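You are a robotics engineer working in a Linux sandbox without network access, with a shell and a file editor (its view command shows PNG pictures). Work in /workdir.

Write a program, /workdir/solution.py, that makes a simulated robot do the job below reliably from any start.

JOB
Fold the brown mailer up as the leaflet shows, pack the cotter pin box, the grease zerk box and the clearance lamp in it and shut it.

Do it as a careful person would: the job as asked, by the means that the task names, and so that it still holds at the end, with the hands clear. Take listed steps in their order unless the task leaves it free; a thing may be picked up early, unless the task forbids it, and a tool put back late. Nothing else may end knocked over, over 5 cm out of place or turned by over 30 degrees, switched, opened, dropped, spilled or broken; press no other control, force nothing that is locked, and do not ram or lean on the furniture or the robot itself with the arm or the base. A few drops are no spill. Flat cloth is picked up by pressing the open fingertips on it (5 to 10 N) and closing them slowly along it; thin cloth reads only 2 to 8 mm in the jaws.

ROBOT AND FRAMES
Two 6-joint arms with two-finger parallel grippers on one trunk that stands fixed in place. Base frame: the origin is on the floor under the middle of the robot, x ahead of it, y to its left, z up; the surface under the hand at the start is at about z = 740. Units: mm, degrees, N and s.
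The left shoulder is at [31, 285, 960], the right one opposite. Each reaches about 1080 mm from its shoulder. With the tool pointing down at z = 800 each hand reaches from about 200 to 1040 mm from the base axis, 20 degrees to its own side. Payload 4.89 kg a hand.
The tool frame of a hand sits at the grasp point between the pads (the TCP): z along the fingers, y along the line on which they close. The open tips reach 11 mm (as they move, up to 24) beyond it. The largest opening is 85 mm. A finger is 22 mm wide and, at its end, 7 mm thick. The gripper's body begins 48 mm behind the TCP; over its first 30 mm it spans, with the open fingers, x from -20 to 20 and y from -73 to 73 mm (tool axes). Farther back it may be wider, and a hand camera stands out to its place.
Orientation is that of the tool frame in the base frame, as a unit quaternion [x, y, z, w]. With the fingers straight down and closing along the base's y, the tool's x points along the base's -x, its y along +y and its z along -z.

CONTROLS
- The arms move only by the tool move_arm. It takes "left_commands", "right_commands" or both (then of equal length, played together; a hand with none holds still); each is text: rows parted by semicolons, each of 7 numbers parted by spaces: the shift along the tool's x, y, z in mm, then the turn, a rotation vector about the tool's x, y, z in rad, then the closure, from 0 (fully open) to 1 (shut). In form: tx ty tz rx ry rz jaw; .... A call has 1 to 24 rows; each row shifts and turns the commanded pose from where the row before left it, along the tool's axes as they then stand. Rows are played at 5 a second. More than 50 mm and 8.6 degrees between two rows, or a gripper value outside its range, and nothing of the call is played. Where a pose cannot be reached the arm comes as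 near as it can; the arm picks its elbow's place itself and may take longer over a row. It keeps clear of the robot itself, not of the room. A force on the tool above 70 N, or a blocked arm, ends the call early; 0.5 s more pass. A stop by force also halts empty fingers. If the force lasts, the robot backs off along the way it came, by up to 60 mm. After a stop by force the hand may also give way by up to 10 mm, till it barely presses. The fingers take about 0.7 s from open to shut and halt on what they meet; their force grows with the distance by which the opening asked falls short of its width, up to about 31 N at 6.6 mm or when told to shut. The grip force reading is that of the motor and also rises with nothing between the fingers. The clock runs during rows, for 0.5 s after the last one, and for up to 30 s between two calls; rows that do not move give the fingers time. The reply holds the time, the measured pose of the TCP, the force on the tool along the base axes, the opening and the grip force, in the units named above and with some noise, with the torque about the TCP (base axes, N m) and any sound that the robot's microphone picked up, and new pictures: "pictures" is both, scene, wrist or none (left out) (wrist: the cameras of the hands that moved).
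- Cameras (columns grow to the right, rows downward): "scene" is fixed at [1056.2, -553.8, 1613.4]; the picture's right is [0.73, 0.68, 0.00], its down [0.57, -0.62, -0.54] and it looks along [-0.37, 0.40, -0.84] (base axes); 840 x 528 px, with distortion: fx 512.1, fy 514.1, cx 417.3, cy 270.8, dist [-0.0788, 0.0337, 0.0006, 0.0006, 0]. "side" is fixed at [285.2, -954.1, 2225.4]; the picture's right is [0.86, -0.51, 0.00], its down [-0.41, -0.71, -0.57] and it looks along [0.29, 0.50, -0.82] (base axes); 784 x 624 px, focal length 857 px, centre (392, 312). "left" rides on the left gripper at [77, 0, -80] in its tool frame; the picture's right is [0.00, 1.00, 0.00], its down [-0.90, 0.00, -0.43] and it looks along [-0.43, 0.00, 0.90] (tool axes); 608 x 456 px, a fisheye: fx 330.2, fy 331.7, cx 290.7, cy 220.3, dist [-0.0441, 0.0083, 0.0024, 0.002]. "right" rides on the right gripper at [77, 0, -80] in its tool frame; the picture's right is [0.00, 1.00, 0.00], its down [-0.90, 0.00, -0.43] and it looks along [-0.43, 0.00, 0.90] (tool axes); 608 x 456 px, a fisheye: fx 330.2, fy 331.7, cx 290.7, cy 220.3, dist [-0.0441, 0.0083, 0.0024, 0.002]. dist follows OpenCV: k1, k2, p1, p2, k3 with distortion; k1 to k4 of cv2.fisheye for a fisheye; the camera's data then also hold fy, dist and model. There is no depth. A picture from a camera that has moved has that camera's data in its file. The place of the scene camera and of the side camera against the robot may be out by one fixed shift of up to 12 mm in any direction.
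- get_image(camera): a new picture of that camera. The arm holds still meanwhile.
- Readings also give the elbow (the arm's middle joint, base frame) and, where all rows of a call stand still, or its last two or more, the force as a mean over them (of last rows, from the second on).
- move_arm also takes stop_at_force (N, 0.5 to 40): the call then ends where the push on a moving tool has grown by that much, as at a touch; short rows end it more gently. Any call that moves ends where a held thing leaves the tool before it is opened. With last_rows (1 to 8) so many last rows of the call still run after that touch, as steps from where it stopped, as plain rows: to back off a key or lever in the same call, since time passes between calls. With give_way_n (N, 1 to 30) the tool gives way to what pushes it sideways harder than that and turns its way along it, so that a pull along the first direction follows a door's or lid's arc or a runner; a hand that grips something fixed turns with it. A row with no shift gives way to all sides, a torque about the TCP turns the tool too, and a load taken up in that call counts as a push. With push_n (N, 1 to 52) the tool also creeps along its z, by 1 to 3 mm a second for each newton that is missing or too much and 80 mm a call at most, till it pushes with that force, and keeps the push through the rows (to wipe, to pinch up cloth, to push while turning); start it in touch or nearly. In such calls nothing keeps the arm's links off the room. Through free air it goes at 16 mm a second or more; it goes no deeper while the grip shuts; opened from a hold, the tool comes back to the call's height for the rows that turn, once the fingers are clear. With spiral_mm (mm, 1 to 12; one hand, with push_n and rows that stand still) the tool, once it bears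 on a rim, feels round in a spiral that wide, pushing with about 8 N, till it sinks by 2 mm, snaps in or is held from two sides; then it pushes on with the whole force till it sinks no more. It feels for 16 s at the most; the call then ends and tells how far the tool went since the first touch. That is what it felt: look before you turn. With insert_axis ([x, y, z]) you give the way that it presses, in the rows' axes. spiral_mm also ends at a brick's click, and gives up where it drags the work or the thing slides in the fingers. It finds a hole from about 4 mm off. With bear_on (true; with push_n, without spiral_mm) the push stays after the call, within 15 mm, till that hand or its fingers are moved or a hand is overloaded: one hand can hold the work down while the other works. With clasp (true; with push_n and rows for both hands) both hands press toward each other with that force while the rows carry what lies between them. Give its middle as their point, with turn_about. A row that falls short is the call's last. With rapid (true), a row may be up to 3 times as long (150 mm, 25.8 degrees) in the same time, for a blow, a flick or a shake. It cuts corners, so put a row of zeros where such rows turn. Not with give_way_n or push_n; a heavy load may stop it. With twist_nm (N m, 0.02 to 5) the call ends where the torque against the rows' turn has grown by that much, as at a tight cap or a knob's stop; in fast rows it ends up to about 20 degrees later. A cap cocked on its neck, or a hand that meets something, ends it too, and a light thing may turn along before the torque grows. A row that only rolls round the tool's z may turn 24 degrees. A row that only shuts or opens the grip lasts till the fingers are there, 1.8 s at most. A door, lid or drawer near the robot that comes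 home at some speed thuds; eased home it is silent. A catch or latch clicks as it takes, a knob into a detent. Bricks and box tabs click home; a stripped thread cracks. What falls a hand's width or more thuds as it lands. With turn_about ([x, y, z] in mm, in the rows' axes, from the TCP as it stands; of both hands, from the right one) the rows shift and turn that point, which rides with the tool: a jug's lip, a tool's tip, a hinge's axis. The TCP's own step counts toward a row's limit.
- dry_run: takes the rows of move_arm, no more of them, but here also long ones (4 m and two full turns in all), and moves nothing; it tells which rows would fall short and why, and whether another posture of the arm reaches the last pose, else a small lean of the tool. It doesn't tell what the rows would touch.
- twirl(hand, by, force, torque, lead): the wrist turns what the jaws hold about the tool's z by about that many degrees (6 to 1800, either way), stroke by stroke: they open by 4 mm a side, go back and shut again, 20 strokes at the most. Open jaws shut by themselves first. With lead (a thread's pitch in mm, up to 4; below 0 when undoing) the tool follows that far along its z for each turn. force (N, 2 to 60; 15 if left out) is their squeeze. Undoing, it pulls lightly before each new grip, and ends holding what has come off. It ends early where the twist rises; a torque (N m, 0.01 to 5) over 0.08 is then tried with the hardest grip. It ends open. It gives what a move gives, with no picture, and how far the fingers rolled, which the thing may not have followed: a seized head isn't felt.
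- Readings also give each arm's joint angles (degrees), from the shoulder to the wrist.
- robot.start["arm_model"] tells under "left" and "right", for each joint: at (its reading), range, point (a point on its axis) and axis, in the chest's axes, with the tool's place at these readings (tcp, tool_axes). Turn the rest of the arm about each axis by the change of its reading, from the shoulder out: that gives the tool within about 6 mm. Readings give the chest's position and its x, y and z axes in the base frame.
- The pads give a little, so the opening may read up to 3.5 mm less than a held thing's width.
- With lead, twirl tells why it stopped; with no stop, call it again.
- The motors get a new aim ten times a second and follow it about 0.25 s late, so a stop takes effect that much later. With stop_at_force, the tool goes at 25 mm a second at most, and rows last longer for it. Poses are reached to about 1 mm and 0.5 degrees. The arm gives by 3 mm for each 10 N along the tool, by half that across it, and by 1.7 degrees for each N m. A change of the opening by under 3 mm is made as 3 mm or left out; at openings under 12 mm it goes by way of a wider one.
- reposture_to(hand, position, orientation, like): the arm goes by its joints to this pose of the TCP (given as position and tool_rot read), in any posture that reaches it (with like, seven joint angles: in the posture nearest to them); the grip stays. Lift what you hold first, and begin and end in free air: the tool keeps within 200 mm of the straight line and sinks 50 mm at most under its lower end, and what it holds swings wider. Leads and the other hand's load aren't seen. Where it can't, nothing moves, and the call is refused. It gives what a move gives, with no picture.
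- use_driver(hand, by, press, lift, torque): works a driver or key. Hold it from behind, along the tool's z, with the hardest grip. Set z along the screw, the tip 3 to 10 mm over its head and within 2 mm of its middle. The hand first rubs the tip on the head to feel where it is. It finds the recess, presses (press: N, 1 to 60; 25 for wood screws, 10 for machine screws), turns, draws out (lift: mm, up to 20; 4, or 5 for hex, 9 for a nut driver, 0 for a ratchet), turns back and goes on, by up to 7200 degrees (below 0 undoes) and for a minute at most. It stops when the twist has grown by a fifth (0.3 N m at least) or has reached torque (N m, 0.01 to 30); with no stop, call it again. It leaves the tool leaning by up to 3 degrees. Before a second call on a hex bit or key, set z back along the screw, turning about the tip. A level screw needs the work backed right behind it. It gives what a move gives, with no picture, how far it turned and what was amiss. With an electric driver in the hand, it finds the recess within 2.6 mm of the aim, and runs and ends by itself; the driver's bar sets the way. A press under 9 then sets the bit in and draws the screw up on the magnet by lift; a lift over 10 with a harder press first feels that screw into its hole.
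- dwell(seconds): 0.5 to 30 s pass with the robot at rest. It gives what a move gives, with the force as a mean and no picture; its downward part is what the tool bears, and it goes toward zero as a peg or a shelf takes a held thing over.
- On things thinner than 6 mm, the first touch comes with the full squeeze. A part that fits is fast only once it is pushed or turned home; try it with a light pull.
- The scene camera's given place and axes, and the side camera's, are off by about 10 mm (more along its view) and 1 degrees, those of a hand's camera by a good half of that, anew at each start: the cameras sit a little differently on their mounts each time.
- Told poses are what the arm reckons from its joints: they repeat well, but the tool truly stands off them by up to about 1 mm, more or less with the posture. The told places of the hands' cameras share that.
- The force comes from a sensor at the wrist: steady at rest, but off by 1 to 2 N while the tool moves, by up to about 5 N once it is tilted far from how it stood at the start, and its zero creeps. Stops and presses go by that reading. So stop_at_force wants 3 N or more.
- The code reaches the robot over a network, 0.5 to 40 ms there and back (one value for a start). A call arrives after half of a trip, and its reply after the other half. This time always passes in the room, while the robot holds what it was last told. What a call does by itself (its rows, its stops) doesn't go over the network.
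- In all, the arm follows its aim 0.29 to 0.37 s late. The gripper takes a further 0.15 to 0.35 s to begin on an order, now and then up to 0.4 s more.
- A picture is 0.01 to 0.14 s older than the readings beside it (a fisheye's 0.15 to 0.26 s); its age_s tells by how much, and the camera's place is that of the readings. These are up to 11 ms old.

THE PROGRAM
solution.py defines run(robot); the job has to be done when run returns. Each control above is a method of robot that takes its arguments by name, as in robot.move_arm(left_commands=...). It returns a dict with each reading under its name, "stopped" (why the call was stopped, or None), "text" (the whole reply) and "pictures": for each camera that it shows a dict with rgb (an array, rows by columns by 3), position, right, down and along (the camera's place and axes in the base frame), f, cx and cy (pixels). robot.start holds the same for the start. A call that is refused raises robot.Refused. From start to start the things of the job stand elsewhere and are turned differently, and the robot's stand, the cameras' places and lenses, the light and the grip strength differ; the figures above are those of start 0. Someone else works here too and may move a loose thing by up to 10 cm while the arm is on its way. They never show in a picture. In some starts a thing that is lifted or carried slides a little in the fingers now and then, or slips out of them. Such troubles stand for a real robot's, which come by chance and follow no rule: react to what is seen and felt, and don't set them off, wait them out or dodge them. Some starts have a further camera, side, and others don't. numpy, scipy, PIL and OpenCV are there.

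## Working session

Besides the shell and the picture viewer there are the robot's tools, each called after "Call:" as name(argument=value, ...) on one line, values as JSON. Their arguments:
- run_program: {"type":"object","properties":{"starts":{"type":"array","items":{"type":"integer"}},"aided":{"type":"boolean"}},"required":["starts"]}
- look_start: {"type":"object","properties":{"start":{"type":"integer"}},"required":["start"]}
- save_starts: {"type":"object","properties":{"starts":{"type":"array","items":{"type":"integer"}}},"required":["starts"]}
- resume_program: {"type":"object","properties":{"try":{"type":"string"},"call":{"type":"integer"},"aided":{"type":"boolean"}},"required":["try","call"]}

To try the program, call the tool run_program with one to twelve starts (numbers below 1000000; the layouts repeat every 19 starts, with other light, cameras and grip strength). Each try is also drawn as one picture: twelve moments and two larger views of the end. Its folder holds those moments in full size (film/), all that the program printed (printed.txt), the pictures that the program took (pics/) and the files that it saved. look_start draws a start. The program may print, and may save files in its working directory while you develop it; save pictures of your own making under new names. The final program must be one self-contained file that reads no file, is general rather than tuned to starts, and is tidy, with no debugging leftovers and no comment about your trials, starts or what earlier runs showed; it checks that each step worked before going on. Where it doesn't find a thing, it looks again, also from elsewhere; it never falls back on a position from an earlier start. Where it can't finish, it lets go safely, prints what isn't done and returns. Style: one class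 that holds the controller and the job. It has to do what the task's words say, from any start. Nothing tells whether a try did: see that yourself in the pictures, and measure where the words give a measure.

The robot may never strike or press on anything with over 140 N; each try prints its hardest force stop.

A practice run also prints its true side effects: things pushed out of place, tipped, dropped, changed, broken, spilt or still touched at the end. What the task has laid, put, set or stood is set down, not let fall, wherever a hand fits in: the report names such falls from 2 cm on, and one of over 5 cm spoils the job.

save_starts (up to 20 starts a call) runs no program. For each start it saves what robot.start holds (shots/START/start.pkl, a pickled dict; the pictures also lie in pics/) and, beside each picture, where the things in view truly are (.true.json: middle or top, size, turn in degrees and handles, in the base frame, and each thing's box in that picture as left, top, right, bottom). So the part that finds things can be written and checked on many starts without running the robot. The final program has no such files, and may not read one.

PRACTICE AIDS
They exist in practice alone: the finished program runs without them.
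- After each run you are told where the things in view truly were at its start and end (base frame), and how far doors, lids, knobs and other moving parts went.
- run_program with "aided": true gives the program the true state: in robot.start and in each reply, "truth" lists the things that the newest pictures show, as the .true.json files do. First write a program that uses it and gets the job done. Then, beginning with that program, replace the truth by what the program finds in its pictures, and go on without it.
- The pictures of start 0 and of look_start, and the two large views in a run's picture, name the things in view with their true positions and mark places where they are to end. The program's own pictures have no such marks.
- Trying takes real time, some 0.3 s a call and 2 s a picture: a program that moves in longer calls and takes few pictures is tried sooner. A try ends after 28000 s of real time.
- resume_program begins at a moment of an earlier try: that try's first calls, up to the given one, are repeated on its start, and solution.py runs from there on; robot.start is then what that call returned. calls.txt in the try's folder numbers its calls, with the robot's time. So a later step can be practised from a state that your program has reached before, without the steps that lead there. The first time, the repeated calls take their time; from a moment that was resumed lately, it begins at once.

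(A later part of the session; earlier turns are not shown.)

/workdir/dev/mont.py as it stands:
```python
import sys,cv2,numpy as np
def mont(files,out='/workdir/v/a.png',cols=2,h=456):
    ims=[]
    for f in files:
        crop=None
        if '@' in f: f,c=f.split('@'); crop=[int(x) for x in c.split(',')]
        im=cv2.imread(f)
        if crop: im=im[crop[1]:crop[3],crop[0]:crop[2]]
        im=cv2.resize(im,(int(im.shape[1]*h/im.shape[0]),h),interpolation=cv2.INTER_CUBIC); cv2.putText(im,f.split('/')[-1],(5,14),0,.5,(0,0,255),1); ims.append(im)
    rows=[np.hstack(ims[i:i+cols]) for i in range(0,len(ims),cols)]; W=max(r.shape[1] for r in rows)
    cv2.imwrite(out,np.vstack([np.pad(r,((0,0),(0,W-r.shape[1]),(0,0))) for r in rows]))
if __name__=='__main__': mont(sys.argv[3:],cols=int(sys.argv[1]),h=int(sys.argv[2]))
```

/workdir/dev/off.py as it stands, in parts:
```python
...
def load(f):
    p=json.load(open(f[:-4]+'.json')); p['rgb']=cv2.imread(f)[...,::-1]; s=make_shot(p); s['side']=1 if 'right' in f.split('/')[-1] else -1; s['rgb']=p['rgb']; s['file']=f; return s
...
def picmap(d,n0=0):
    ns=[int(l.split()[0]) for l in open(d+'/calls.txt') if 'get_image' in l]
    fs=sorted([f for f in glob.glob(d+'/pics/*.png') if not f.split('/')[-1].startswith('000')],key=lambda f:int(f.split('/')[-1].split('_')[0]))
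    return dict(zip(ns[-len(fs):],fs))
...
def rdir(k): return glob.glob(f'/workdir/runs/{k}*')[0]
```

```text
truly, parts that move: brown mailer left inner wall turns from 90 (shut) to 0 (open) degrees: 0 at the start, 0 to 109.4 on the way, 87.5 at the end; brown mailer front wall turns from 90 (shut) to 0 (open) degrees: -0 at the start, -4.8 to 143.5 on the way, 89.3 at the end; brown mailer right front ear turns from 90 (shut) to 0 (open) degrees: -0 at the start, -14.8 to 156.4 on the way, 89.5 at the end; brown mailer left wall top turns from 90 (shut) to 0 (open) degrees: 0 at the start, -0.6 to 99.3 on the way, 92 at the end; brown mailer left outer wall turns from 90 (shut) to 0 (open) degrees: -0 at the start, -0.2 to 90.4 on the way, 89.6 at the end; brown mailer left front ear turns from 90 (shut) to 0 (open) degrees: -0 at the start, -14.8 to 154.9 on the way, 89.5 at the end; brown mailer left back ear turns from 90 (shut) to 0 (open) degrees: 0 at the start, -39.9 to 158.3 on the way, 89.5 at the end; brown mailer right outer wall turns from 90 (shut) to 0 (open) degrees: -0 at the start, -0 to 90.4 on the way, 89.6 at the end
The mailer is folded, packed and shut.

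start 7003: the program ran to its end; ended at 764 s after 420 calls; force stops 0; side effects: none; picture: runs/071_start7003/film.png
truly, at the start (base frame, mm): brown mailer middle [742.0, -81.0, 741.0], turned -152.0 degrees; cotter pin box middle [663.0, 263.0, 748.0], turned -18.0 degrees; brown mailer inside top [744.0, -85.0, 743.0], turned -152.0 degrees; grease zerk box middle [752.0, 173.0, 748.0], turned -8.0 degrees; clearance lamp middle [635.0, -448.0, 748.0], turned -149.0 degrees; brown mailer right inner wall middle [553.0, -182.0, 741.0], turned to 0.0 degrees (shut 90.0, open 0.0); brown mailer right wall top middle [588.0, -163.0, 741.0], turned to 0.0 degrees (shut 90.0, open 0.0); brown mailer right back ear middle [679.0, -218.0, 741.0], turned to 0.0 degrees (shut 90.0, open 0.0); brown mailer right outer wall middle [623.0, -145.0, 741.0], turned to -0.0 degrees (shut 90.0, open 0.0); brown mailer right lid wing middle [728.0, -297.0, 741.0], turned to 0.0 degrees (shut 90.0, open 0.0); brown mailer right front ear middle [593.0, -57.0, 741.0], turned to -0.0 degrees (shut 90.0, open 0.0); brown mailer front wall middle [699.0, 1.0, 741.0], turned to 0.0 degrees (shut 90.0, open 0.0); brown mailer back wall middle [786.0, -163.0, 741.0], turned to -0.0 degrees (shut 90.0, open 0.0); brown mailer lid middle [829.0, -244.0, 741.0], turned to -0.0 degrees (shut 90.0, open 0.0); brown mailer left front ear middle [805.0, 56.0, 741.0], turned to -0.0 degrees (shut 90.0, open 0.0); brown mailer tuck flap middle [870.0, -321.0, 741.0], turned to -0.0 degrees (shut 90.0, open 0.0)
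truly, at the end (base frame, mm): brown mailer middle [577.0, -66.0, 741.0], turned -89.0 degrees; cotter pin box middle [583.0, -19.0, 751.0], turned 1.0 degrees; brown mailer inside top [581.0, -66.0, 743.0], turned -89.0 degrees; grease zerk box middle [587.0, -115.0, 751.0], turned 8.0 degrees; clearance lamp middle [582.0, -70.0, 751.0], turned -179.0 degrees; brown mailer left wall top middle [575.0, 29.0, 814.0], turned to 93.0 degrees (shut 90.0, open 0.0); brown mailer right wall top middle [579.0, -162.0, 814.0], turned to 93.6 degrees (shut 90.0, open 0.0); brown mailer left front ear middle [543.0, 28.0, 777.0], turned to 89.5 degrees (shut 90.0, open 0.0); brown mailer left outer wall middle [574.0, 32.0, 778.0], turned to 89.6 degrees (shut 90.0, open 0.0); brown mailer right front ear middle [548.0, -162.0, 777.0], turned to 89.5 degrees (shut 90.0, open 0.0); brown mailer right outer wall middle [579.0, -165.0, 778.0], turned to 89.6 degrees (shut 90.0, open 0.0); brown mailer left inner wall middle [575.0, 25.0, 778.0], turned to 86.4 degrees (shut 90.0, open 0.0); brown mailer left lid wing middle [577.0, 21.0, 785.0], turned to 89.2 degrees (shut 90.0, open 0.0); brown mailer right inner wall middle [579.0, -158.0, 778.0], turned to 85.8 degrees (shut 90.0, open 0.0); brown mailer right lid wing middle [581.0, -152.0, 785.0], turned to 93.1 degrees (shut 90.0, open 0.0); brown mailer left back ear middle [605.0, 29.0, 776.0], turned to 89.5 degrees (shut 90.0, open 0.0)
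truly, parts that move: brown mailer right inner wall turns from 90 (shut) to 0 (open) degrees: 0 at the start, 0 to 110.5 on the way, 85.8 at the end; brown mailer right wall top turns from 90 (shut) to 0 (open) degrees: 0 at the start, 0 to 98.9 on the way, 93.6 at the end; brown mailer right back ear turns from 90 (shut) to 0 (open) degrees: 0 at the start, -31.5 to 158 on the way, 89.5 at the end; brown mailer right outer wall turns from 90 (shut) to 0 (open) degrees: -0 at the start, -0 to 90.4 on the way, 89.6 at the end; brown mailer right lid wing turns from 90 (shut) to 0 (open) degrees: 0 at the start, -0.1 to 162.3 on the way, 93.1 at the end; brown mailer right front ear turns from 90 (shut) to 0 (open) degrees: -0 at the start, -18.1 to 153.1 on the way, 89.5 at the end; brown mailer front wall turns from 90 (shut) to 0 (open) degrees: 0 at the start, -4.6 to 144.5 on the way, 89.4 at the end; brown mailer back wall turns from 90 (shut) to 0 (open) degrees: -0 at the start, -1.3 to 149.2 on the way, 91 at the end
The mailer is folded, packed and shut.

start 7004: the program ran to its end; ended at 762 s after 417 calls; force stops 0; side effects: none; picture: runs/071_start7004/film.png
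truly, at the start (base frame, mm): brown mailer middle [646.0, -113.0, 741.0], turned -104.0 degrees; cotter pin box middle [819.0, 194.0, 748.0], turned 29.0 degrees; brown mailer inside top [650.0, -114.0, 743.0], turned -104.0 degrees; grease zerk box middle [777.0, 350.0, 748.0], turned -176.0 degrees; clearance lamp middle [792.0, -350.0, 748.0], turned -95.0 degrees; brown mailer right inner wall middle [596.0, -321.0, 741.0], turned to 0.0 degrees (shut 90.0, open 0.0); brown mailer right wall top middle [605.0, -283.0, 741.0], turned to 0.0 degrees (shut 90.0, open 0.0); brown mailer right outer wall middle [614.0, -244.0, 741.0], turned to -0.0 degrees (shut 90.0, open 0.0); brown mailer right back ear middle [707.0, -251.0, 741.0], turned to 0.0 degrees (shut 90.0, open 0.0); brown mailer right front ear middle [529.0, -208.0, 741.0], turned to -0.0 degrees (shut 90.0, open 0.0); brown mailer right lid wing middle [798.0, -267.0, 741.0], turned to 0.0 degrees (shut 90.0, open 0.0); brown mailer left inner wall middle [697.0, 95.0, 741.0], turned to 0.0 degrees (shut 90.0, open 0.0); brown mailer left wall top middle [687.0, 57.0, 741.0], turned to 0.0 degrees (shut 90.0, open 0.0); brown mailer left front ear middle [585.0, 25.0, 741.0], turned to -0.0 degrees (shut 90.0, open 0.0); brown mailer back wall middle [737.0, -135.0, 741.0], turned to -0.0 degrees (shut 90.0, open 0.0); brown mailer left outer wall middle [678.0, 18.0, 741.0], turned to -0.0 degrees (shut 90.0, open 0.0)
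truly, at the end (base frame, mm): brown mailer middle [566.0, -64.0, 741.0], turned -88.0 degrees; cotter pin box middle [573.0, -19.0, 751.0], turned -1.0 degrees; brown mailer inside top [570.0, -64.0, 743.0], turned -88.0 degrees; grease zerk box middle [576.0, -114.0, 751.0], turned 178.0 degrees; brown mailer left wall top middle [563.0, 31.0, 814.0], turned to 93.3 degrees (shut 90.0, open 0.0); brown mailer right wall top middle [569.0, -159.0, 814.0], turned to 90.9 degrees (shut 90.0, open 0.0); brown mailer left front ear middle [532.0, 30.0, 777.0], turned to 89.5 degrees (shut 90.0, open 0.0); brown mailer right front ear middle [538.0, -160.0, 777.0], turned to 89.5 degrees (shut 90.0, open 0.0); brown mailer left outer wall middle [563.0, 34.0, 778.0], turned to 89.6 degrees (shut 90.0, open 0.0); brown mailer right outer wall middle [570.0, -163.0, 778.0], turned to 89.6 degrees (shut 90.0, open 0.0); brown mailer left inner wall middle [563.0, 27.0, 778.0], turned to 86.1 degrees (shut 90.0, open 0.0); brown mailer right inner wall middle [569.0, -156.0, 778.0], turned to 88.6 degrees (shut 90.0, open 0.0); brown mailer left lid wing middle [566.0, 22.0, 785.0], turned to 91.8 degrees (shut 90.0, open 0.0); brown mailer left back ear middle [594.0, 32.0, 776.0], turned to 89.5 degrees (shut 90.0, open 0.0); brown mailer right back ear middle [600.0, -158.0, 776.0], turned to 89.5 degrees (shut 90.0, open 0.0); brown mailer lid middle [567.0, -64.0, 812.0], turned to 91.4 degrees (shut 90.0, open 0.0)
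truly, parts that move: brown mailer right inner wall turns from 90 (shut) to 0 (open) degrees: 0 at the start, 0 to 109 on the way, 88.6 at the end; brown mailer right wall top turns from 90 (shut) to 0 (open) degrees: 0 at the start, 0 to 99.1 on the way, 90.9 at the end; brown mailer right outer wall turns from 90 (shut) to 0 (open) degrees: -0 at the start, -0 to 90.4 on the way, 89.6 at the end; brown mailer right back ear turns from 90 (shut) to 0 (open) degrees: 0 at the start, -33.7 to 156.9 on the way, 89.5 at the end; brown mailer right front ear turns from 90 (shut) to 0 (open) degrees: -0 at the start, -18.3 to 155.4 on the way, 89.5 at the end; brown mailer right lid wing turns from 90 (shut) to 0 (open) degrees: 0 at the start, -0.3 to 161.1 on the way, 92.6 at the end; brown mailer left inner wall turns from 90 (shut) to 0 (open) degrees: 0 at the start, 0 to 99.3 on the way, 86.1 at the end; brown mailer left wall top turns from 90 (shut) to 0 (open) degrees: 0 at the start, -0.6 to 99 on the way, 93.3 at the end
The mailer is folded, packed and shut.

start 7005: the program ran to its end; ended at 739 s after 406 calls; force stops 0; side effects: none; picture: runs/071_start7005/film.png
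truly, at the start (base frame, mm): brown mailer middle [697.0, 57.0, 741.0], turned -131.0 degrees; cotter pin box middle [673.0, 342.0, 748.0], turned -175.0 degrees; brown mailer inside top [700.0, 55.0, 743.0], turned -131.0 degrees; grease zerk box middle [921.0, 350.0, 748.0], turned -132.0 degrees; clearance lamp middle [639.0, -263.0, 748.0], turned 98.0 degrees; brown mailer right inner wall middle [557.0, -105.0, 741.0], turned to 0.0 degrees (shut 90.0, open 0.0); brown mailer right wall top middle [583.0, -75.0, 741.0], turned to 0.0 degrees (shut 90.0, open 0.0); brown mailer right outer wall middle [609.0, -45.0, 741.0], turned to -0.0 degrees (shut 90.0, open 0.0); brown mailer right back ear middle [688.0, -93.0, 741.0], turned to 0.0 degrees (shut 90.0, open 0.0); brown mailer right front ear middle [549.0, 26.0, 741.0], turned to -0.0 degrees (shut 90.0, open 0.0); brown mailer right lid wing middle [762.0, -149.0, 741.0], turned to 0.0 degrees (shut 90.0, open 0.0); brown mailer left front ear middle [706.0, 208.0, 741.0], turned to -0.0 degrees (shut 90.0, open 0.0); brown mailer front wall middle [627.0, 118.0, 741.0], turned to 0.0 degrees (shut 90.0, open 0.0); brown mailer back wall middle [768.0, -3.0, 741.0], turned to -0.0 degrees (shut 90.0, open 0.0); brown mailer left outer wall middle [785.0, 160.0, 741.0], turned to -0.0 degrees (shut 90.0, open 0.0); brown mailer left wall top middle [811.0, 190.0, 741.0], turned to 0.0 degrees (shut 90.0, open 0.0)
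truly, at the end (base frame, mm): brown mailer middle [576.0, 61.0, 741.0], turned -89.0 degrees; cotter pin box middle [582.0, 117.0, 751.0], turned -178.0 degrees; grease zerk box middle [582.0, 10.0, 751.0], turned 180.0 degrees; clearance lamp middle [578.0, 60.0, 751.0], turned -179.0 degrees; brown mailer left wall top middle [575.0, 157.0, 814.0], turned to 91.8 degrees (shut 90.0, open 0.0); brown mailer right wall top middle [577.0, -34.0, 814.0], turned to 93.0 degrees (shut 90.0, open 0.0); brown mailer left front ear middle [543.0, 156.0, 777.0], turned to 89.5 degrees (shut 90.0, open 0.0); brown mailer left outer wall middle [574.0, 160.0, 778.0], turned to 89.6 degrees (shut 90.0, open 0.0); brown mailer right outer wall middle [577.0, -37.0, 778.0], turned to 89.6 degrees (shut 90.0, open 0.0); brown mailer left inner wall middle [575.0, 153.0, 778.0], turned to 87.7 degrees (shut 90.0, open 0.0); brown mailer left lid wing middle [577.0, 148.0, 785.0], turned to 90.2 degrees (shut 90.0, open 0.0); brown mailer right inner wall middle [577.0, -30.0, 778.0], turned to 86.4 degrees (shut 90.0, open 0.0); brown mailer right lid wing middle [579.0, -25.0, 785.0], turned to 90.2 degrees (shut 90.0, open 0.0); brown mailer left back ear middle [605.0, 157.0, 776.0], turned to 89.5 degrees (shut 90.0, open 0.0); brown mailer right back ear middle [608.0, -33.0, 776.0], turned to 89.5 degrees (shut 90.0, open 0.0); brown mailer lid middle [576.0, 61.0, 812.0], turned to 91.4 degrees (shut 90.0, open 0.0)
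truly, parts that move: brown mailer right inner wall turns from 90 (shut) to 0 (open) degrees: 0 at the start, 0 to 110.1 on the way, 86.4 at the end; brown mailer right wall top turns from 90 (shut) to 0 (open) degrees: 0 at the start, 0 to 98.4 on the way, 93 at the end; brown mailer right outer wall turns from 90 (shut) to 0 (open) degrees: -0 at the start, -0 to 90.4 on the way, 89.6 at the end; brown mailer right back ear turns from 90 (shut) to 0 (open) degrees: 0 at the start, -30.4 to 153.8 on the way, 89.5 at the end; brown mailer right front ear turns from 90 (shut) to 0 (open) degrees: -0 at the start, -17.8 to 154.9 on the way, 89.5 at the end; brown mailer right lid wing turns from 90 (shut) to 0 (open) degrees: 0 at the start, -0.2 to 158.6 on the way, 90.2 at the end; brown mailer left front ear turns from 90 (shut) to 0 (open) degrees: -0 at the start, -17.8 to 152.6 on the way, 89.5 at the end; brown mailer front wall turns from 90 (shut) to 0 (open) degrees: 0 at the start, -5 to 144.4 on the way, 89.3 at the end
The mailer is folded, packed and shut.

start 7006: the program ran to its end; ended at 753 s after 416 calls; force stops 0; side effects: none; picture: runs/071_start7006/film.png
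truly, at the start (base frame, mm): brown mailer middle [703.0, -171.0, 741.0], turned -50.0 degrees; cotter pin box middle [599.0, 398.0, 748.0], turned 168.0 degrees; brown mailer inside top [706.0, -168.0, 743.0], turned -50.0 degrees; grease zerk box middle [648.0, 206.0, 748.0], turned -92.0 degrees; clearance lamp middle [669.0, -431.0, 748.0], turned 23.0 degrees; brown mailer front wall middle [632.0, -230.0, 741.0], turned to 0.0 degrees (shut 90.0, open 0.0); brown mailer left front ear middle [556.0, -137.0, 741.0], turned to -0.0 degrees (shut 90.0, open 0.0); brown mailer right front ear middle [710.0, -322.0, 741.0], turned to -0.0 degrees (shut 90.0, open 0.0); brown mailer left inner wall middle [566.0, -7.0, 741.0], turned to 0.0 degrees (shut 90.0, open 0.0); brown mailer left outer wall middle [617.0, -67.0, 741.0], turned to -0.0 degrees (shut 90.0, open 0.0); brown mailer right outer wall middle [790.0, -275.0, 741.0], turned to -0.0 degrees (shut 90.0, open 0.0); brown mailer left wall top middle [591.0, -37.0, 741.0], turned to 0.0 degrees (shut 90.0, open 0.0); brown mailer left lid wing middle [772.0, 34.0, 741.0], turned to 0.0 degrees (shut 90.0, open 0.0); brown mailer left back ear middle [697.0, -20.0, 741.0], turned to 0.0 degrees (shut 90.0, open 0.0); brown mailer right wall top middle [815.0, -305.0, 741.0], turned to 0.0 degrees (shut 90.0, open 0.0)
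truly, at the end (base frame, mm): brown mailer middle [563.0, -58.0, 741.0], turned -84.0 degrees; cotter pin box middle [566.0, -15.0, 751.0], turned -179.0 degrees; brown mailer inside top [567.0, -58.0, 743.0], turned -84.0 degrees; grease zerk box middle [572.0, -105.0, 751.0], turned -174.0 degrees; clearance lamp middle [568.0, -62.0, 751.0], turned 6.0 degrees; brown mailer left wall top middle [553.0, 37.0, 814.0], turned to 92.7 degrees (shut 90.0, open 0.0); brown mailer right wall top middle [573.0, -153.0, 814.0], turned to 93.1 degrees (shut 90.0, open 0.0); brown mailer left front ear middle [522.0, 33.0, 777.0], turned to 89.5 degrees (shut 90.0, open 0.0); brown mailer left outer wall middle [553.0, 40.0, 778.0], turned to 89.6 degrees (shut 90.0, open 0.0); brown mailer right front ear middle [542.0, -156.0, 777.0], turned to 89.5 degrees (shut 90.0, open 0.0); brown mailer right outer wall middle [574.0, -156.0, 778.0], turned to 89.6 degrees (shut 90.0, open 0.0); brown mailer left inner wall middle [554.0, 33.0, 778.0], turned to 86.7 degrees (shut 90.0, open 0.0); brown mailer left lid wing middle [556.0, 28.0, 785.0], turned to 92.1 degrees (shut 90.0, open 0.0); brown mailer right inner wall middle [573.0, -149.0, 778.0], turned to 86.4 degrees (shut 90.0, open 0.0); brown mailer right lid wing middle [574.0, -144.0, 785.0], turned to 91.3 degrees (shut 90.0, open 0.0); brown mailer left back ear middle [584.0, 40.0, 776.0], turned to 89.5 degrees (shut 90.0, open 0.0)
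truly, parts that move: brown mailer front wall turns from 90 (shut) to 0 (open) degrees: 0 at the start, -4.8 to 143.8 on the way, 89.3 at the end; brown mailer left front ear turns from 90 (shut) to 0 (open) degrees: -0 at the start, -16.2 to 154.6 on the way, 89.5 at the end; brown mailer right front ear turns from 90 (shut) to 0 (open) degrees: -0 at the start, -16.2 to 157.4 on the way, 89.5 at the end; brown mailer left inner wall turns from 90 (shut) to 0 (open) degrees: 0 at the start, 0 to 109.6 on the way, 86.7 at the end; brown mailer left outer wall turns from 90 (shut) to 0 (open) degrees: -0 at the start, -0.2 to 90.4 on the way, 89.6 at the end; brown mailer right outer wall turns from 90 (shut) to 0 (open) degrees: -0 at the start, -0 to 90.3 on the way, 89.6 at the end; brown mailer left wall top turns from 90 (shut) to 0 (open) degrees: 0 at the start, -0.6 to 99 on the way, 92.7 at the end; brown mailer left lid wing turns from 90 (shut) to 0 (open) degrees: 0 at the start, 0 to 160.7 on the way, 92.1 at the end
The mailer is folded, packed and shut.

start 7007: the program ran to its end; ended at 723 s after 394 calls; force stops 0; side effects: none; picture: runs/071_start7007/film.png
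truly, at the start (base frame, mm): brown mailer middle [672.0, 52.0, 741.0], turned -64.0 degrees; cotter pin box middle [794.0, 530.0, 748.0], turned -58.0 degrees; brown mailer inside top [676.0, 54.0, 743.0], turned -64.0 degrees; grease zerk box middle [713.0, 303.0, 748.0], turned 77.0 degrees; clearance lamp middle [668.0, -198.0, 748.0], turned -12.0 degrees; brown mailer left inner wall middle [577.0, 244.0, 741.0], turned to 0.0 degrees (shut 90.0, open 0.0); brown mailer left wall top middle [594.0, 209.0, 741.0], turned to 0.0 degrees (shut 90.0, open 0.0); brown mailer right front ear middle [644.0, -96.0, 741.0], turned to -0.0 degrees (shut 90.0, open 0.0); brown mailer left outer wall middle [612.0, 173.0, 741.0], turned to -0.0 degrees (shut 90.0, open 0.0); brown mailer left back ear middle [701.0, 201.0, 741.0], turned to 0.0 degrees (shut 90.0, open 0.0); brown mailer right outer wall middle [732.0, -68.0, 741.0], turned to -0.0 degrees (shut 90.0, open 0.0); brown mailer right wall top middle [750.0, -104.0, 741.0], turned to 0.0 degrees (shut 90.0, open 0.0); brown mailer right inner wall middle [767.0, -139.0, 741.0], turned to 0.0 degrees (shut 90.0, open 0.0); brown mailer front wall middle [589.0, 11.0, 741.0], turned to -0.0 degrees (shut 90.0, open 0.0); brown mailer left lid wing middle [786.0, 237.0, 741.0], turned to 0.0 degrees (shut 90.0, open 0.0); brown mailer left front ear middle [536.0, 119.0, 741.0], turned to -0.0 degrees (shut 90.0, open 0.0)
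truly, at the end (base frame, mm): brown mailer middle [621.0, -6.0, 741.0], turned -86.0 degrees; cotter pin box middle [622.0, 43.0, 751.0], turned 5.0 degrees; brown mailer inside top [625.0, -5.0, 743.0], turned -86.0 degrees; grease zerk box middle [628.0, -54.0, 751.0], turned 4.0 degrees; clearance lamp middle [625.0, -14.0, 751.0], turned 4.0 degrees; brown mailer left wall top middle [614.0, 89.0, 814.0], turned to 93.7 degrees (shut 90.0, open 0.0); brown mailer right wall top middle [628.0, -101.0, 814.0], turned to 91.0 degrees (shut 90.0, open 0.0); brown mailer left front ear middle [583.0, 87.0, 777.0], turned to 89.5 degrees (shut 90.0, open 0.0); brown mailer right front ear middle [597.0, -103.0, 777.0], turned to 89.5 degrees (shut 90.0, open 0.0); brown mailer left outer wall middle [614.0, 93.0, 778.0], turned to 89.6 degrees (shut 90.0, open 0.0); brown mailer right outer wall middle [629.0, -104.0, 778.0], turned to 89.6 degrees (shut 90.0, open 0.0); brown mailer right inner wall middle [628.0, -97.0, 778.0], turned to 88.4 degrees (shut 90.0, open 0.0); brown mailer left inner wall middle [615.0, 85.0, 778.0], turned to 85.8 degrees (shut 90.0, open 0.0); brown mailer left lid wing middle [617.0, 81.0, 785.0], turned to 90.9 degrees (shut 90.0, open 0.0); brown mailer right lid wing middle [630.0, -92.0, 785.0], turned to 90.8 degrees (shut 90.0, open 0.0); brown mailer right back ear middle [659.0, -98.0, 776.0], turned to 89.5 degrees (shut 90.0, open 0.0)
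truly, parts that move: brown mailer left inner wall turns from 90 (shut) to 0 (open) degrees: 0 at the start, 0 to 109.8 on the way, 85.8 at the end; brown mailer left wall top turns from 90 (shut) to 0 (open) degrees: 0 at the start, -0.6 to 99.2 on the way, 93.7 at the end; brown mailer right front ear turns from 90 (shut) to 0 (open) degrees: -0 at the start, -20.2 to 153.5 on the way, 89.5 at the end; brown mailer left outer wall turns from 90 (shut) to 0 (open) degrees: -0 at the start, -0.2 to 90.4 on the way, 89.6 at the end; brown mailer left back ear turns from 90 (shut) to 0 (open) degrees: 0 at the start, -36.7 to 159.2 on the way, 89.5 at the end; brown mailer right outer wall turns from 90 (shut) to 0 (open) degrees: -0 at the start, -0.1 to 90.4 on the way, 89.6 at the end; brown mailer right wall top turns from 90 (shut) to 0 (open) degrees: 0 at the start, 0 to 99.2 on the way, 91 at the end; brown mailer right inner wall turns from 90 (shut) to 0 (open) degrees: 0 at the start, 0 to 110.9 on the way, 88.4 at the end
The mailer is folded, packed and shut.

start 7008: the program ran to its end; ended at 710 s after 369 calls; force stops 0; side effects: none; picture: runs/071_start7008/film.png
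truly, at the start (base frame, mm): brown mailer middle [655.0, 54.0, 741.0], turned -89.0 degrees; cotter pin box middle [787.0, 277.0, 748.0], turned 83.0 degrees; brown mailer inside top [659.0, 54.0, 743.0], turned -89.0 degrees; grease zerk box middle [645.0, 369.0, 748.0], turned -153.0 degrees; clearance lamp middle [621.0, -373.0, 748.0], turned 118.0 degrees; brown mailer left inner wall middle [651.0, 268.0, 741.0], turned to 0.0 degrees (shut 90.0, open 0.0); brown mailer left front ear middle [561.0, 173.0, 741.0], turned to -0.0 degrees (shut 90.0, open 0.0); brown mailer left wall top middle [652.0, 229.0, 741.0], turned to 0.0 degrees (shut 90.0, open 0.0); brown mailer right inner wall middle [658.0, -160.0, 741.0], turned to 0.0 degrees (shut 90.0, open 0.0); brown mailer left outer wall middle [652.0, 189.0, 741.0], turned to -0.0 degrees (shut 90.0, open 0.0); brown mailer right wall top middle [658.0, -120.0, 741.0], turned to 0.0 degrees (shut 90.0, open 0.0); brown mailer right outer wall middle [657.0, -81.0, 741.0], turned to -0.0 degrees (shut 90.0, open 0.0); brown mailer right front ear middle [565.0, -67.0, 741.0], turned to -0.0 degrees (shut 90.0, open 0.0); brown mailer right back ear middle [748.0, -64.0, 741.0], turned to 0.0 degrees (shut 90.0, open 0.0); brown mailer front wall middle [562.0, 53.0, 741.0], turned to -0.0 degrees (shut 90.0, open 0.0); brown mailer left back ear middle [744.0, 176.0, 741.0], turned to 0.0 degrees (shut 90.0, open 0.0)
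truly, at the end (base frame, mm): brown mailer middle [572.0, 57.0, 741.0], turned -87.0 degrees; cotter pin box middle [574.0, 107.0, 751.0], turned 4.0 degrees; brown mailer inside top [576.0, 57.0, 743.0], turned -87.0 degrees; grease zerk box middle [582.0, 7.0, 751.0], turned -177.0 degrees; clearance lamp middle [572.0, 54.0, 751.0], turned -176.0 degrees; brown mailer left wall top middle [566.0, 152.0, 815.0], turned to 89.8 degrees (shut 90.0, open 0.0); brown mailer right wall top middle [577.0, -38.0, 814.0], turned to 93.2 degrees (shut 90.0, open 0.0); brown mailer left front ear middle [535.0, 150.0, 777.0], turned to 89.5 degrees (shut 90.0, open 0.0); brown mailer left outer wall middle [566.0, 155.0, 778.0], turned to 89.6 degrees (shut 90.0, open 0.0); brown mailer right front ear middle [546.0, -40.0, 777.0], turned to 89.5 degrees (shut 90.0, open 0.0); brown mailer right outer wall middle [577.0, -42.0, 778.0], turned to 89.6 degrees (shut 90.0, open 0.0); brown mailer left inner wall middle [566.0, 148.0, 779.0], turned to 89.6 degrees (shut 90.0, open 0.0); brown mailer left lid wing middle [569.0, 143.0, 785.0], turned to 91.1 degrees (shut 90.0, open 0.0); brown mailer right inner wall middle [577.0, -34.0, 778.0], turned to 86.3 degrees (shut 90.0, open 0.0); brown mailer right lid wing middle [579.0, -29.0, 785.0], turned to 91.6 degrees (shut 90.0, open 0.0); brown mailer left back ear middle [597.0, 154.0, 776.0], turned to 89.5 degrees (shut 90.0, open 0.0)
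truly, parts that move: brown mailer left inner wall turns from 90 (shut) to 0 (open) degrees: 0 at the start, 0 to 110.1 on the way, 89.6 at the end; brown mailer left front ear turns from 90 (shut) to 0 (open) degrees: -0 at the start, -19.2 to 154 on the way, 89.5 at the end; brown mailer left wall top turns from 90 (shut) to 0 (open) degrees: 0 at the start, -0.6 to 99.3 on the way, 89.8 at the end; brown mailer right inner wall turns from 90 (shut) to 0 (open) degrees: 0 at the start, 0 to 109.2 on the way, 86.3 at the end; brown mailer left outer wall turns from 90 (shut) to 0 (open) degrees: -0 at the start, -0.1 to 90.4 on the way, 89.6 at the end; brown mailer right wall top turns from 90 (shut) to 0 (open) degrees: 0 at the start, 0 to 99.1 on the way, 93.2 at the end; brown mailer right outer wall turns from 90 (shut) to 0 (open) degrees: -0 at the start, -0 to 90.4 on the way, 89.6 at the end; brown mailer right front ear turns from 90 (shut) to 0 (open) degrees: -0 at the start, -19.2 to 157.5 on the way, 89.5 at the end
The mailer is folded, packed and shut.

start 7009: the program ran to its end; ended at 776 s after 437 calls; force stops 0; side effects: none; picture: runs/071_start7009/film.png
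truly, at the start (base frame, mm): brown mailer middle [701.0, -71.0, 741.0], turned -111.0 degrees; cotter pin box middle [867.0, 188.0, 748.0], turned 50.0 degrees; brown mailer inside top [705.0, -72.0, 743.0], turned -111.0 degrees; grease zerk box middle [645.0, 184.0, 748.0], turned -155.0 degrees; clearance lamp middle [769.0, -443.0, 748.0], turned 24.0 degrees; brown mailer right wall top middle [638.0, -234.0, 741.0], turned to 0.0 degrees (shut 90.0, open 0.0); brown mailer right inner wall middle [624.0, -270.0, 741.0], turned to 0.0 degrees (shut 90.0, open 0.0); brown mailer right outer wall middle [653.0, -197.0, 741.0], turned to -0.0 degrees (shut 90.0, open 0.0); brown mailer right front ear middle [573.0, -150.0, 741.0], turned to -0.0 degrees (shut 90.0, open 0.0); brown mailer right back ear middle [743.0, -216.0, 741.0], turned to 0.0 degrees (shut 90.0, open 0.0); brown mailer left front ear middle [660.0, 74.0, 741.0], turned to -0.0 degrees (shut 90.0, open 0.0); brown mailer front wall middle [615.0, -37.0, 741.0], turned to -0.0 degrees (shut 90.0, open 0.0); brown mailer right lid wing middle [832.0, -244.0, 741.0], turned to 0.0 degrees (shut 90.0, open 0.0); brown mailer back wall middle [788.0, -105.0, 741.0], turned to -0.0 degrees (shut 90.0, open 0.0); brown mailer left wall top middle [765.0, 92.0, 741.0], turned to 0.0 degrees (shut 90.0, open 0.0); brown mailer left outer wall middle [750.0, 55.0, 741.0], turned to -0.0 degrees (shut 90.0, open 0.0)
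truly, at the end (base frame, mm): brown mailer middle [618.0, -60.0, 741.0], turned -88.0 degrees; cotter pin box middle [622.0, -12.0, 751.0], turned 2.0 degrees; brown mailer inside top [622.0, -60.0, 743.0], turned -88.0 degrees; grease zerk box middle [626.0, -111.0, 751.0], turned -177.0 degrees; clearance lamp middle [621.0, -61.0, 751.0], turned 1.0 degrees; brown mailer left wall top middle [614.0, 35.0, 814.0], turned to 93.1 degrees (shut 90.0, open 0.0); brown mailer right wall top middle [621.0, -155.0, 814.0], turned to 93.7 degrees (shut 90.0, open 0.0); brown mailer left front ear middle [583.0, 34.0, 777.0], turned to 89.5 degrees (shut 90.0, open 0.0); brown mailer left outer wall middle [614.0, 39.0, 778.0], turned to 89.6 degrees (shut 90.0, open 0.0); brown mailer right front ear middle [590.0, -156.0, 777.0], turned to 89.5 degrees (shut 90.0, open 0.0); brown mailer right outer wall middle [621.0, -158.0, 778.0], turned to 89.6 degrees (shut 90.0, open 0.0); brown mailer left inner wall middle [615.0, 31.0, 778.0], turned to 86.4 degrees (shut 90.0, open 0.0); brown mailer left lid wing middle [617.0, 27.0, 785.0], turned to 90.6 degrees (shut 90.0, open 0.0); brown mailer right inner wall middle [621.0, -151.0, 778.0], turned to 85.7 degrees (shut 90.0, open 0.0); brown mailer right lid wing middle [623.0, -145.0, 785.0], turned to 93.0 degrees (shut 90.0, open 0.0); brown mailer left back ear middle [645.0, 36.0, 776.0], turned to 89.5 degrees (shut 90.0, open 0.0)
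truly, parts that move: brown mailer right wall top turns from 90 (shut) to 0 (open) degrees: 0 at the start, -0.1 to 99.2 on the way, 93.7 at the end; brown mailer right inner wall turns from 90 (shut) to 0 (open) degrees: 0 at the start, 0 to 107.5 on the way, 85.7 at the end; brown mailer right outer wall turns from 90 (shut) to 0 (open) degrees: -0 at the start, -0.1 to 90.4 on the way, 89.6 at the end; brown mailer right front ear turns from 90 (shut) to 0 (open) degrees: -0 at the start, -16.8 to 156.5 on the way, 89.5 at the end; brown mailer right back ear turns from 90 (shut) to 0 (open) degrees: 0 at the start, -35.8 to 154.5 on the way, 89.5 at the end; brown mailer left front ear turns from 90 (shut) to 0 (open) degrees: -0 at the start, -16.8 to 156.6 on the way, 89.5 at the end; brown mailer front wall turns from 90 (shut) to 0 (open) degrees: -0 at the start, -5.2 to 144 on the way, 89.3 at the end; brown mailer right lid wing turns from 90 (shut) to 0 (open) degrees: 0 at the start, -0.2 to 160.7 on the way, 93 at the end
The mailer is folded, packed and shut.
```

```bash
cd /workdir; cmp solution.py runs/071_start7000/solution.py && echo "solution.py is the tried file"; cd dev; python3 - <<'E'
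from off import *
from mont import mont
fs=[]
for r in ('071_start7002','071_start7004'):
    d=rdir(r); m=picmap(d); ks=sorted(m)
    fs+=[m[k] for k in (ks[-8],ks[-7],ks[-6],ks[-1])]
mont(fs,cols=4,h=300)
# pictures taken with the hand low over the table beside the mailer = pick attempts
for n in range(7000,7010):
    d=rdir('071_start%d'%n); m=picmap(d); low=[]
    for k in sorted(m):
        p=json.load(open(m[k][:-4]+'.json'))
        if p['position'][2]<860: low.append('%d%s(%d,%d)'%(k,m[k].split('_')[-1][0],*p['position'][:2]))
    print(n,len(low),*low)
E
```

```text
solution.py is the tried file
7000 3 216l(630,264) 245l(704,283) 274r(663,-382)
7001 4 202l(830,305) 254l(565,354) 282r(629,-479) 290r(663,-551)
7002 3 210l(561,352) 239l(574,346) 267r(678,-345)
7003 4 12l(654,188) 242l(572,293) 270l(692,238) 298r(555,-494)
7004 5 12r(779,-444) 229l(733,147) 258l(680,342) 287r(677,-368) 295r(689,-367)
7005 4 12l(575,335) 237l(583,388) 265l(855,278) 294r(628,-168)
7006 4 12l(647,105) 236l(502,419) 265l(550,254) 293r(579,-470)
7007 4 12r(584,-175) 229l(742,608) 258l(691,207) 287r(583,-357)
7008 3 204l(774,182) 233l(557,325) 261r(575,-291)
7009 5 12l(566,142) 249l(805,114) 278l(571,257) 286l(628,268) 314r(681,-478)
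```

View /workdir/v/a.png

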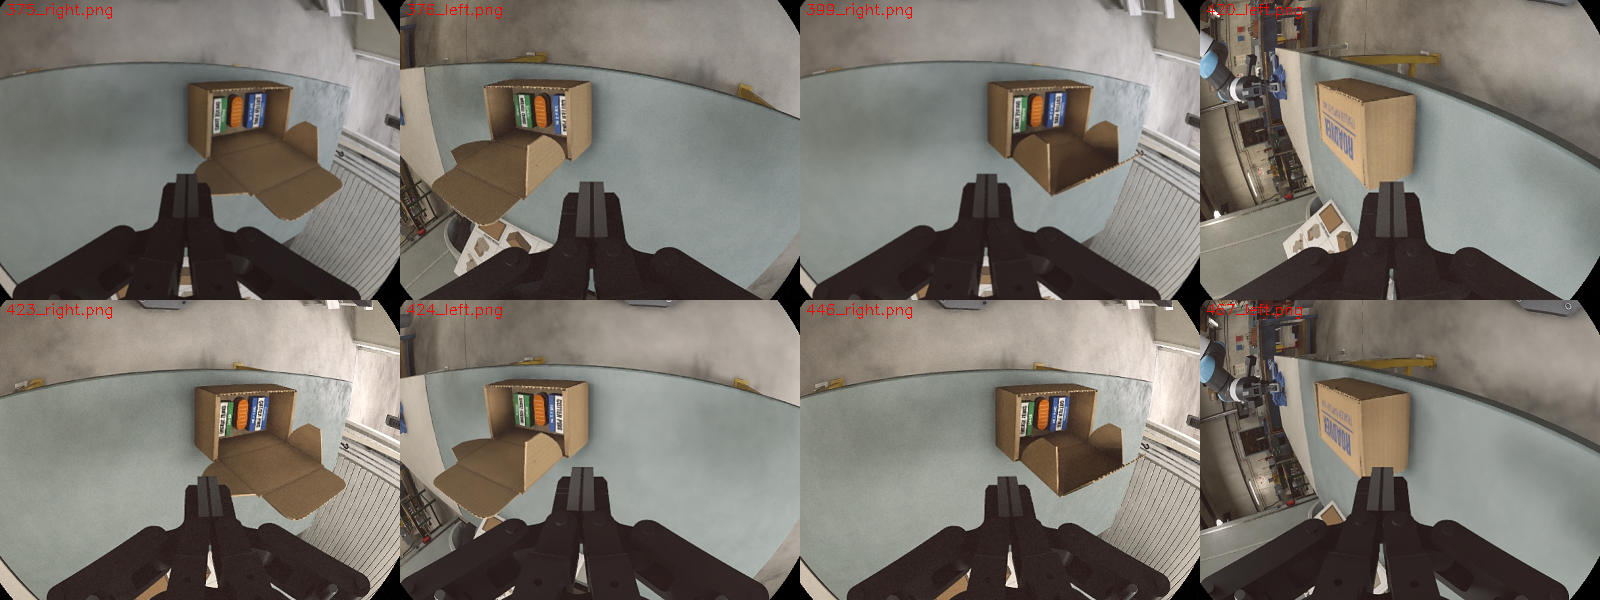

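```bash
cd /workdir && cmp solution.py dev/sol_v3.py && echo same && python3 -m py_compile solution.py && wc -l solution.py && grep -nE "truth|open\(|pickle|imwrite|np\.save|np\.load" solution.py | head; grep -n "^class \|^def " solution.py
```

```text
same
1508 solution.py
46:def both_halves(half):
76:def sin(deg):
80:def cos(deg):
84:def unit(v):
88:def wrap(deg, period=360):
92:def turn(axis, deg):
96:def panel_frame(name, folds):
106:def outer_face(name, folds, u, v):
112:def place(pose):
117:def mailer_solids(pose, folds):
128:def block(pose, u, v, w=(0, 0), corner=0):
137:def thing_solid(name, pose, lift=0):
152:def moved(pose, point):
159:def tool(z, x):
165:def leaning(du=0, dv=0, x=(0, -1, 0)):
170:def pointing(body):
175:def wrist(pitch, side, twist):
179:def wrist_angles(R):
183:def finger_length(opening):
188:def tip(point, R, opening=0):
193:def touch(point, normal, R, gap=0):
198:def shift(pose, *by):
202:def backed(pose, mm):
206:def opened(pose, opening):
210:def placed(frame, pose):
216:def aimed(target, R, distance):
221:def line(start, end, step=40, angle=8):
234:def project(shot, points, fix=None):
246:def sample(image, pixels, outside=0):
252:def table_grid(xs, ys, height=0):
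257:def make_shot(picture):
268:def table_colour(shot):
279:def tint(shot, hue, light):
303:def rim_points(solids, counts):
314:def silhouette(shot, solids, zoom=3):
327:def find_edges(shot, solids, counts, reach, key):
361:def fit_outline(shots, model, start, spread, key='warm', reaches=(14, 8, 4, 3, 2), mounts=(),
404:def table_map(shots, key, height=0):
413:def footprint(solids, corner=(MAP_X[0], MAP_Y[0]), shape=(len(MAP_X), len(MAP_Y))):
421:def grow(mask, mm):
425:def largest_blob(mask):
430:def search_mailer(shots, folds, centres, yaws):
444:def scan_fold(shots, pose, folds, name):
453:def around(centre, radius, step):
459:def find_colour_step(shots, grid, least):
475:def find_near_edge(shots, y):
482:def find_side_edge(shots, near_edge, s):
490:def find_thing(shots, name, centre, radius, lift=0):
522:class MailerJob:
1507:def run(robot):
```

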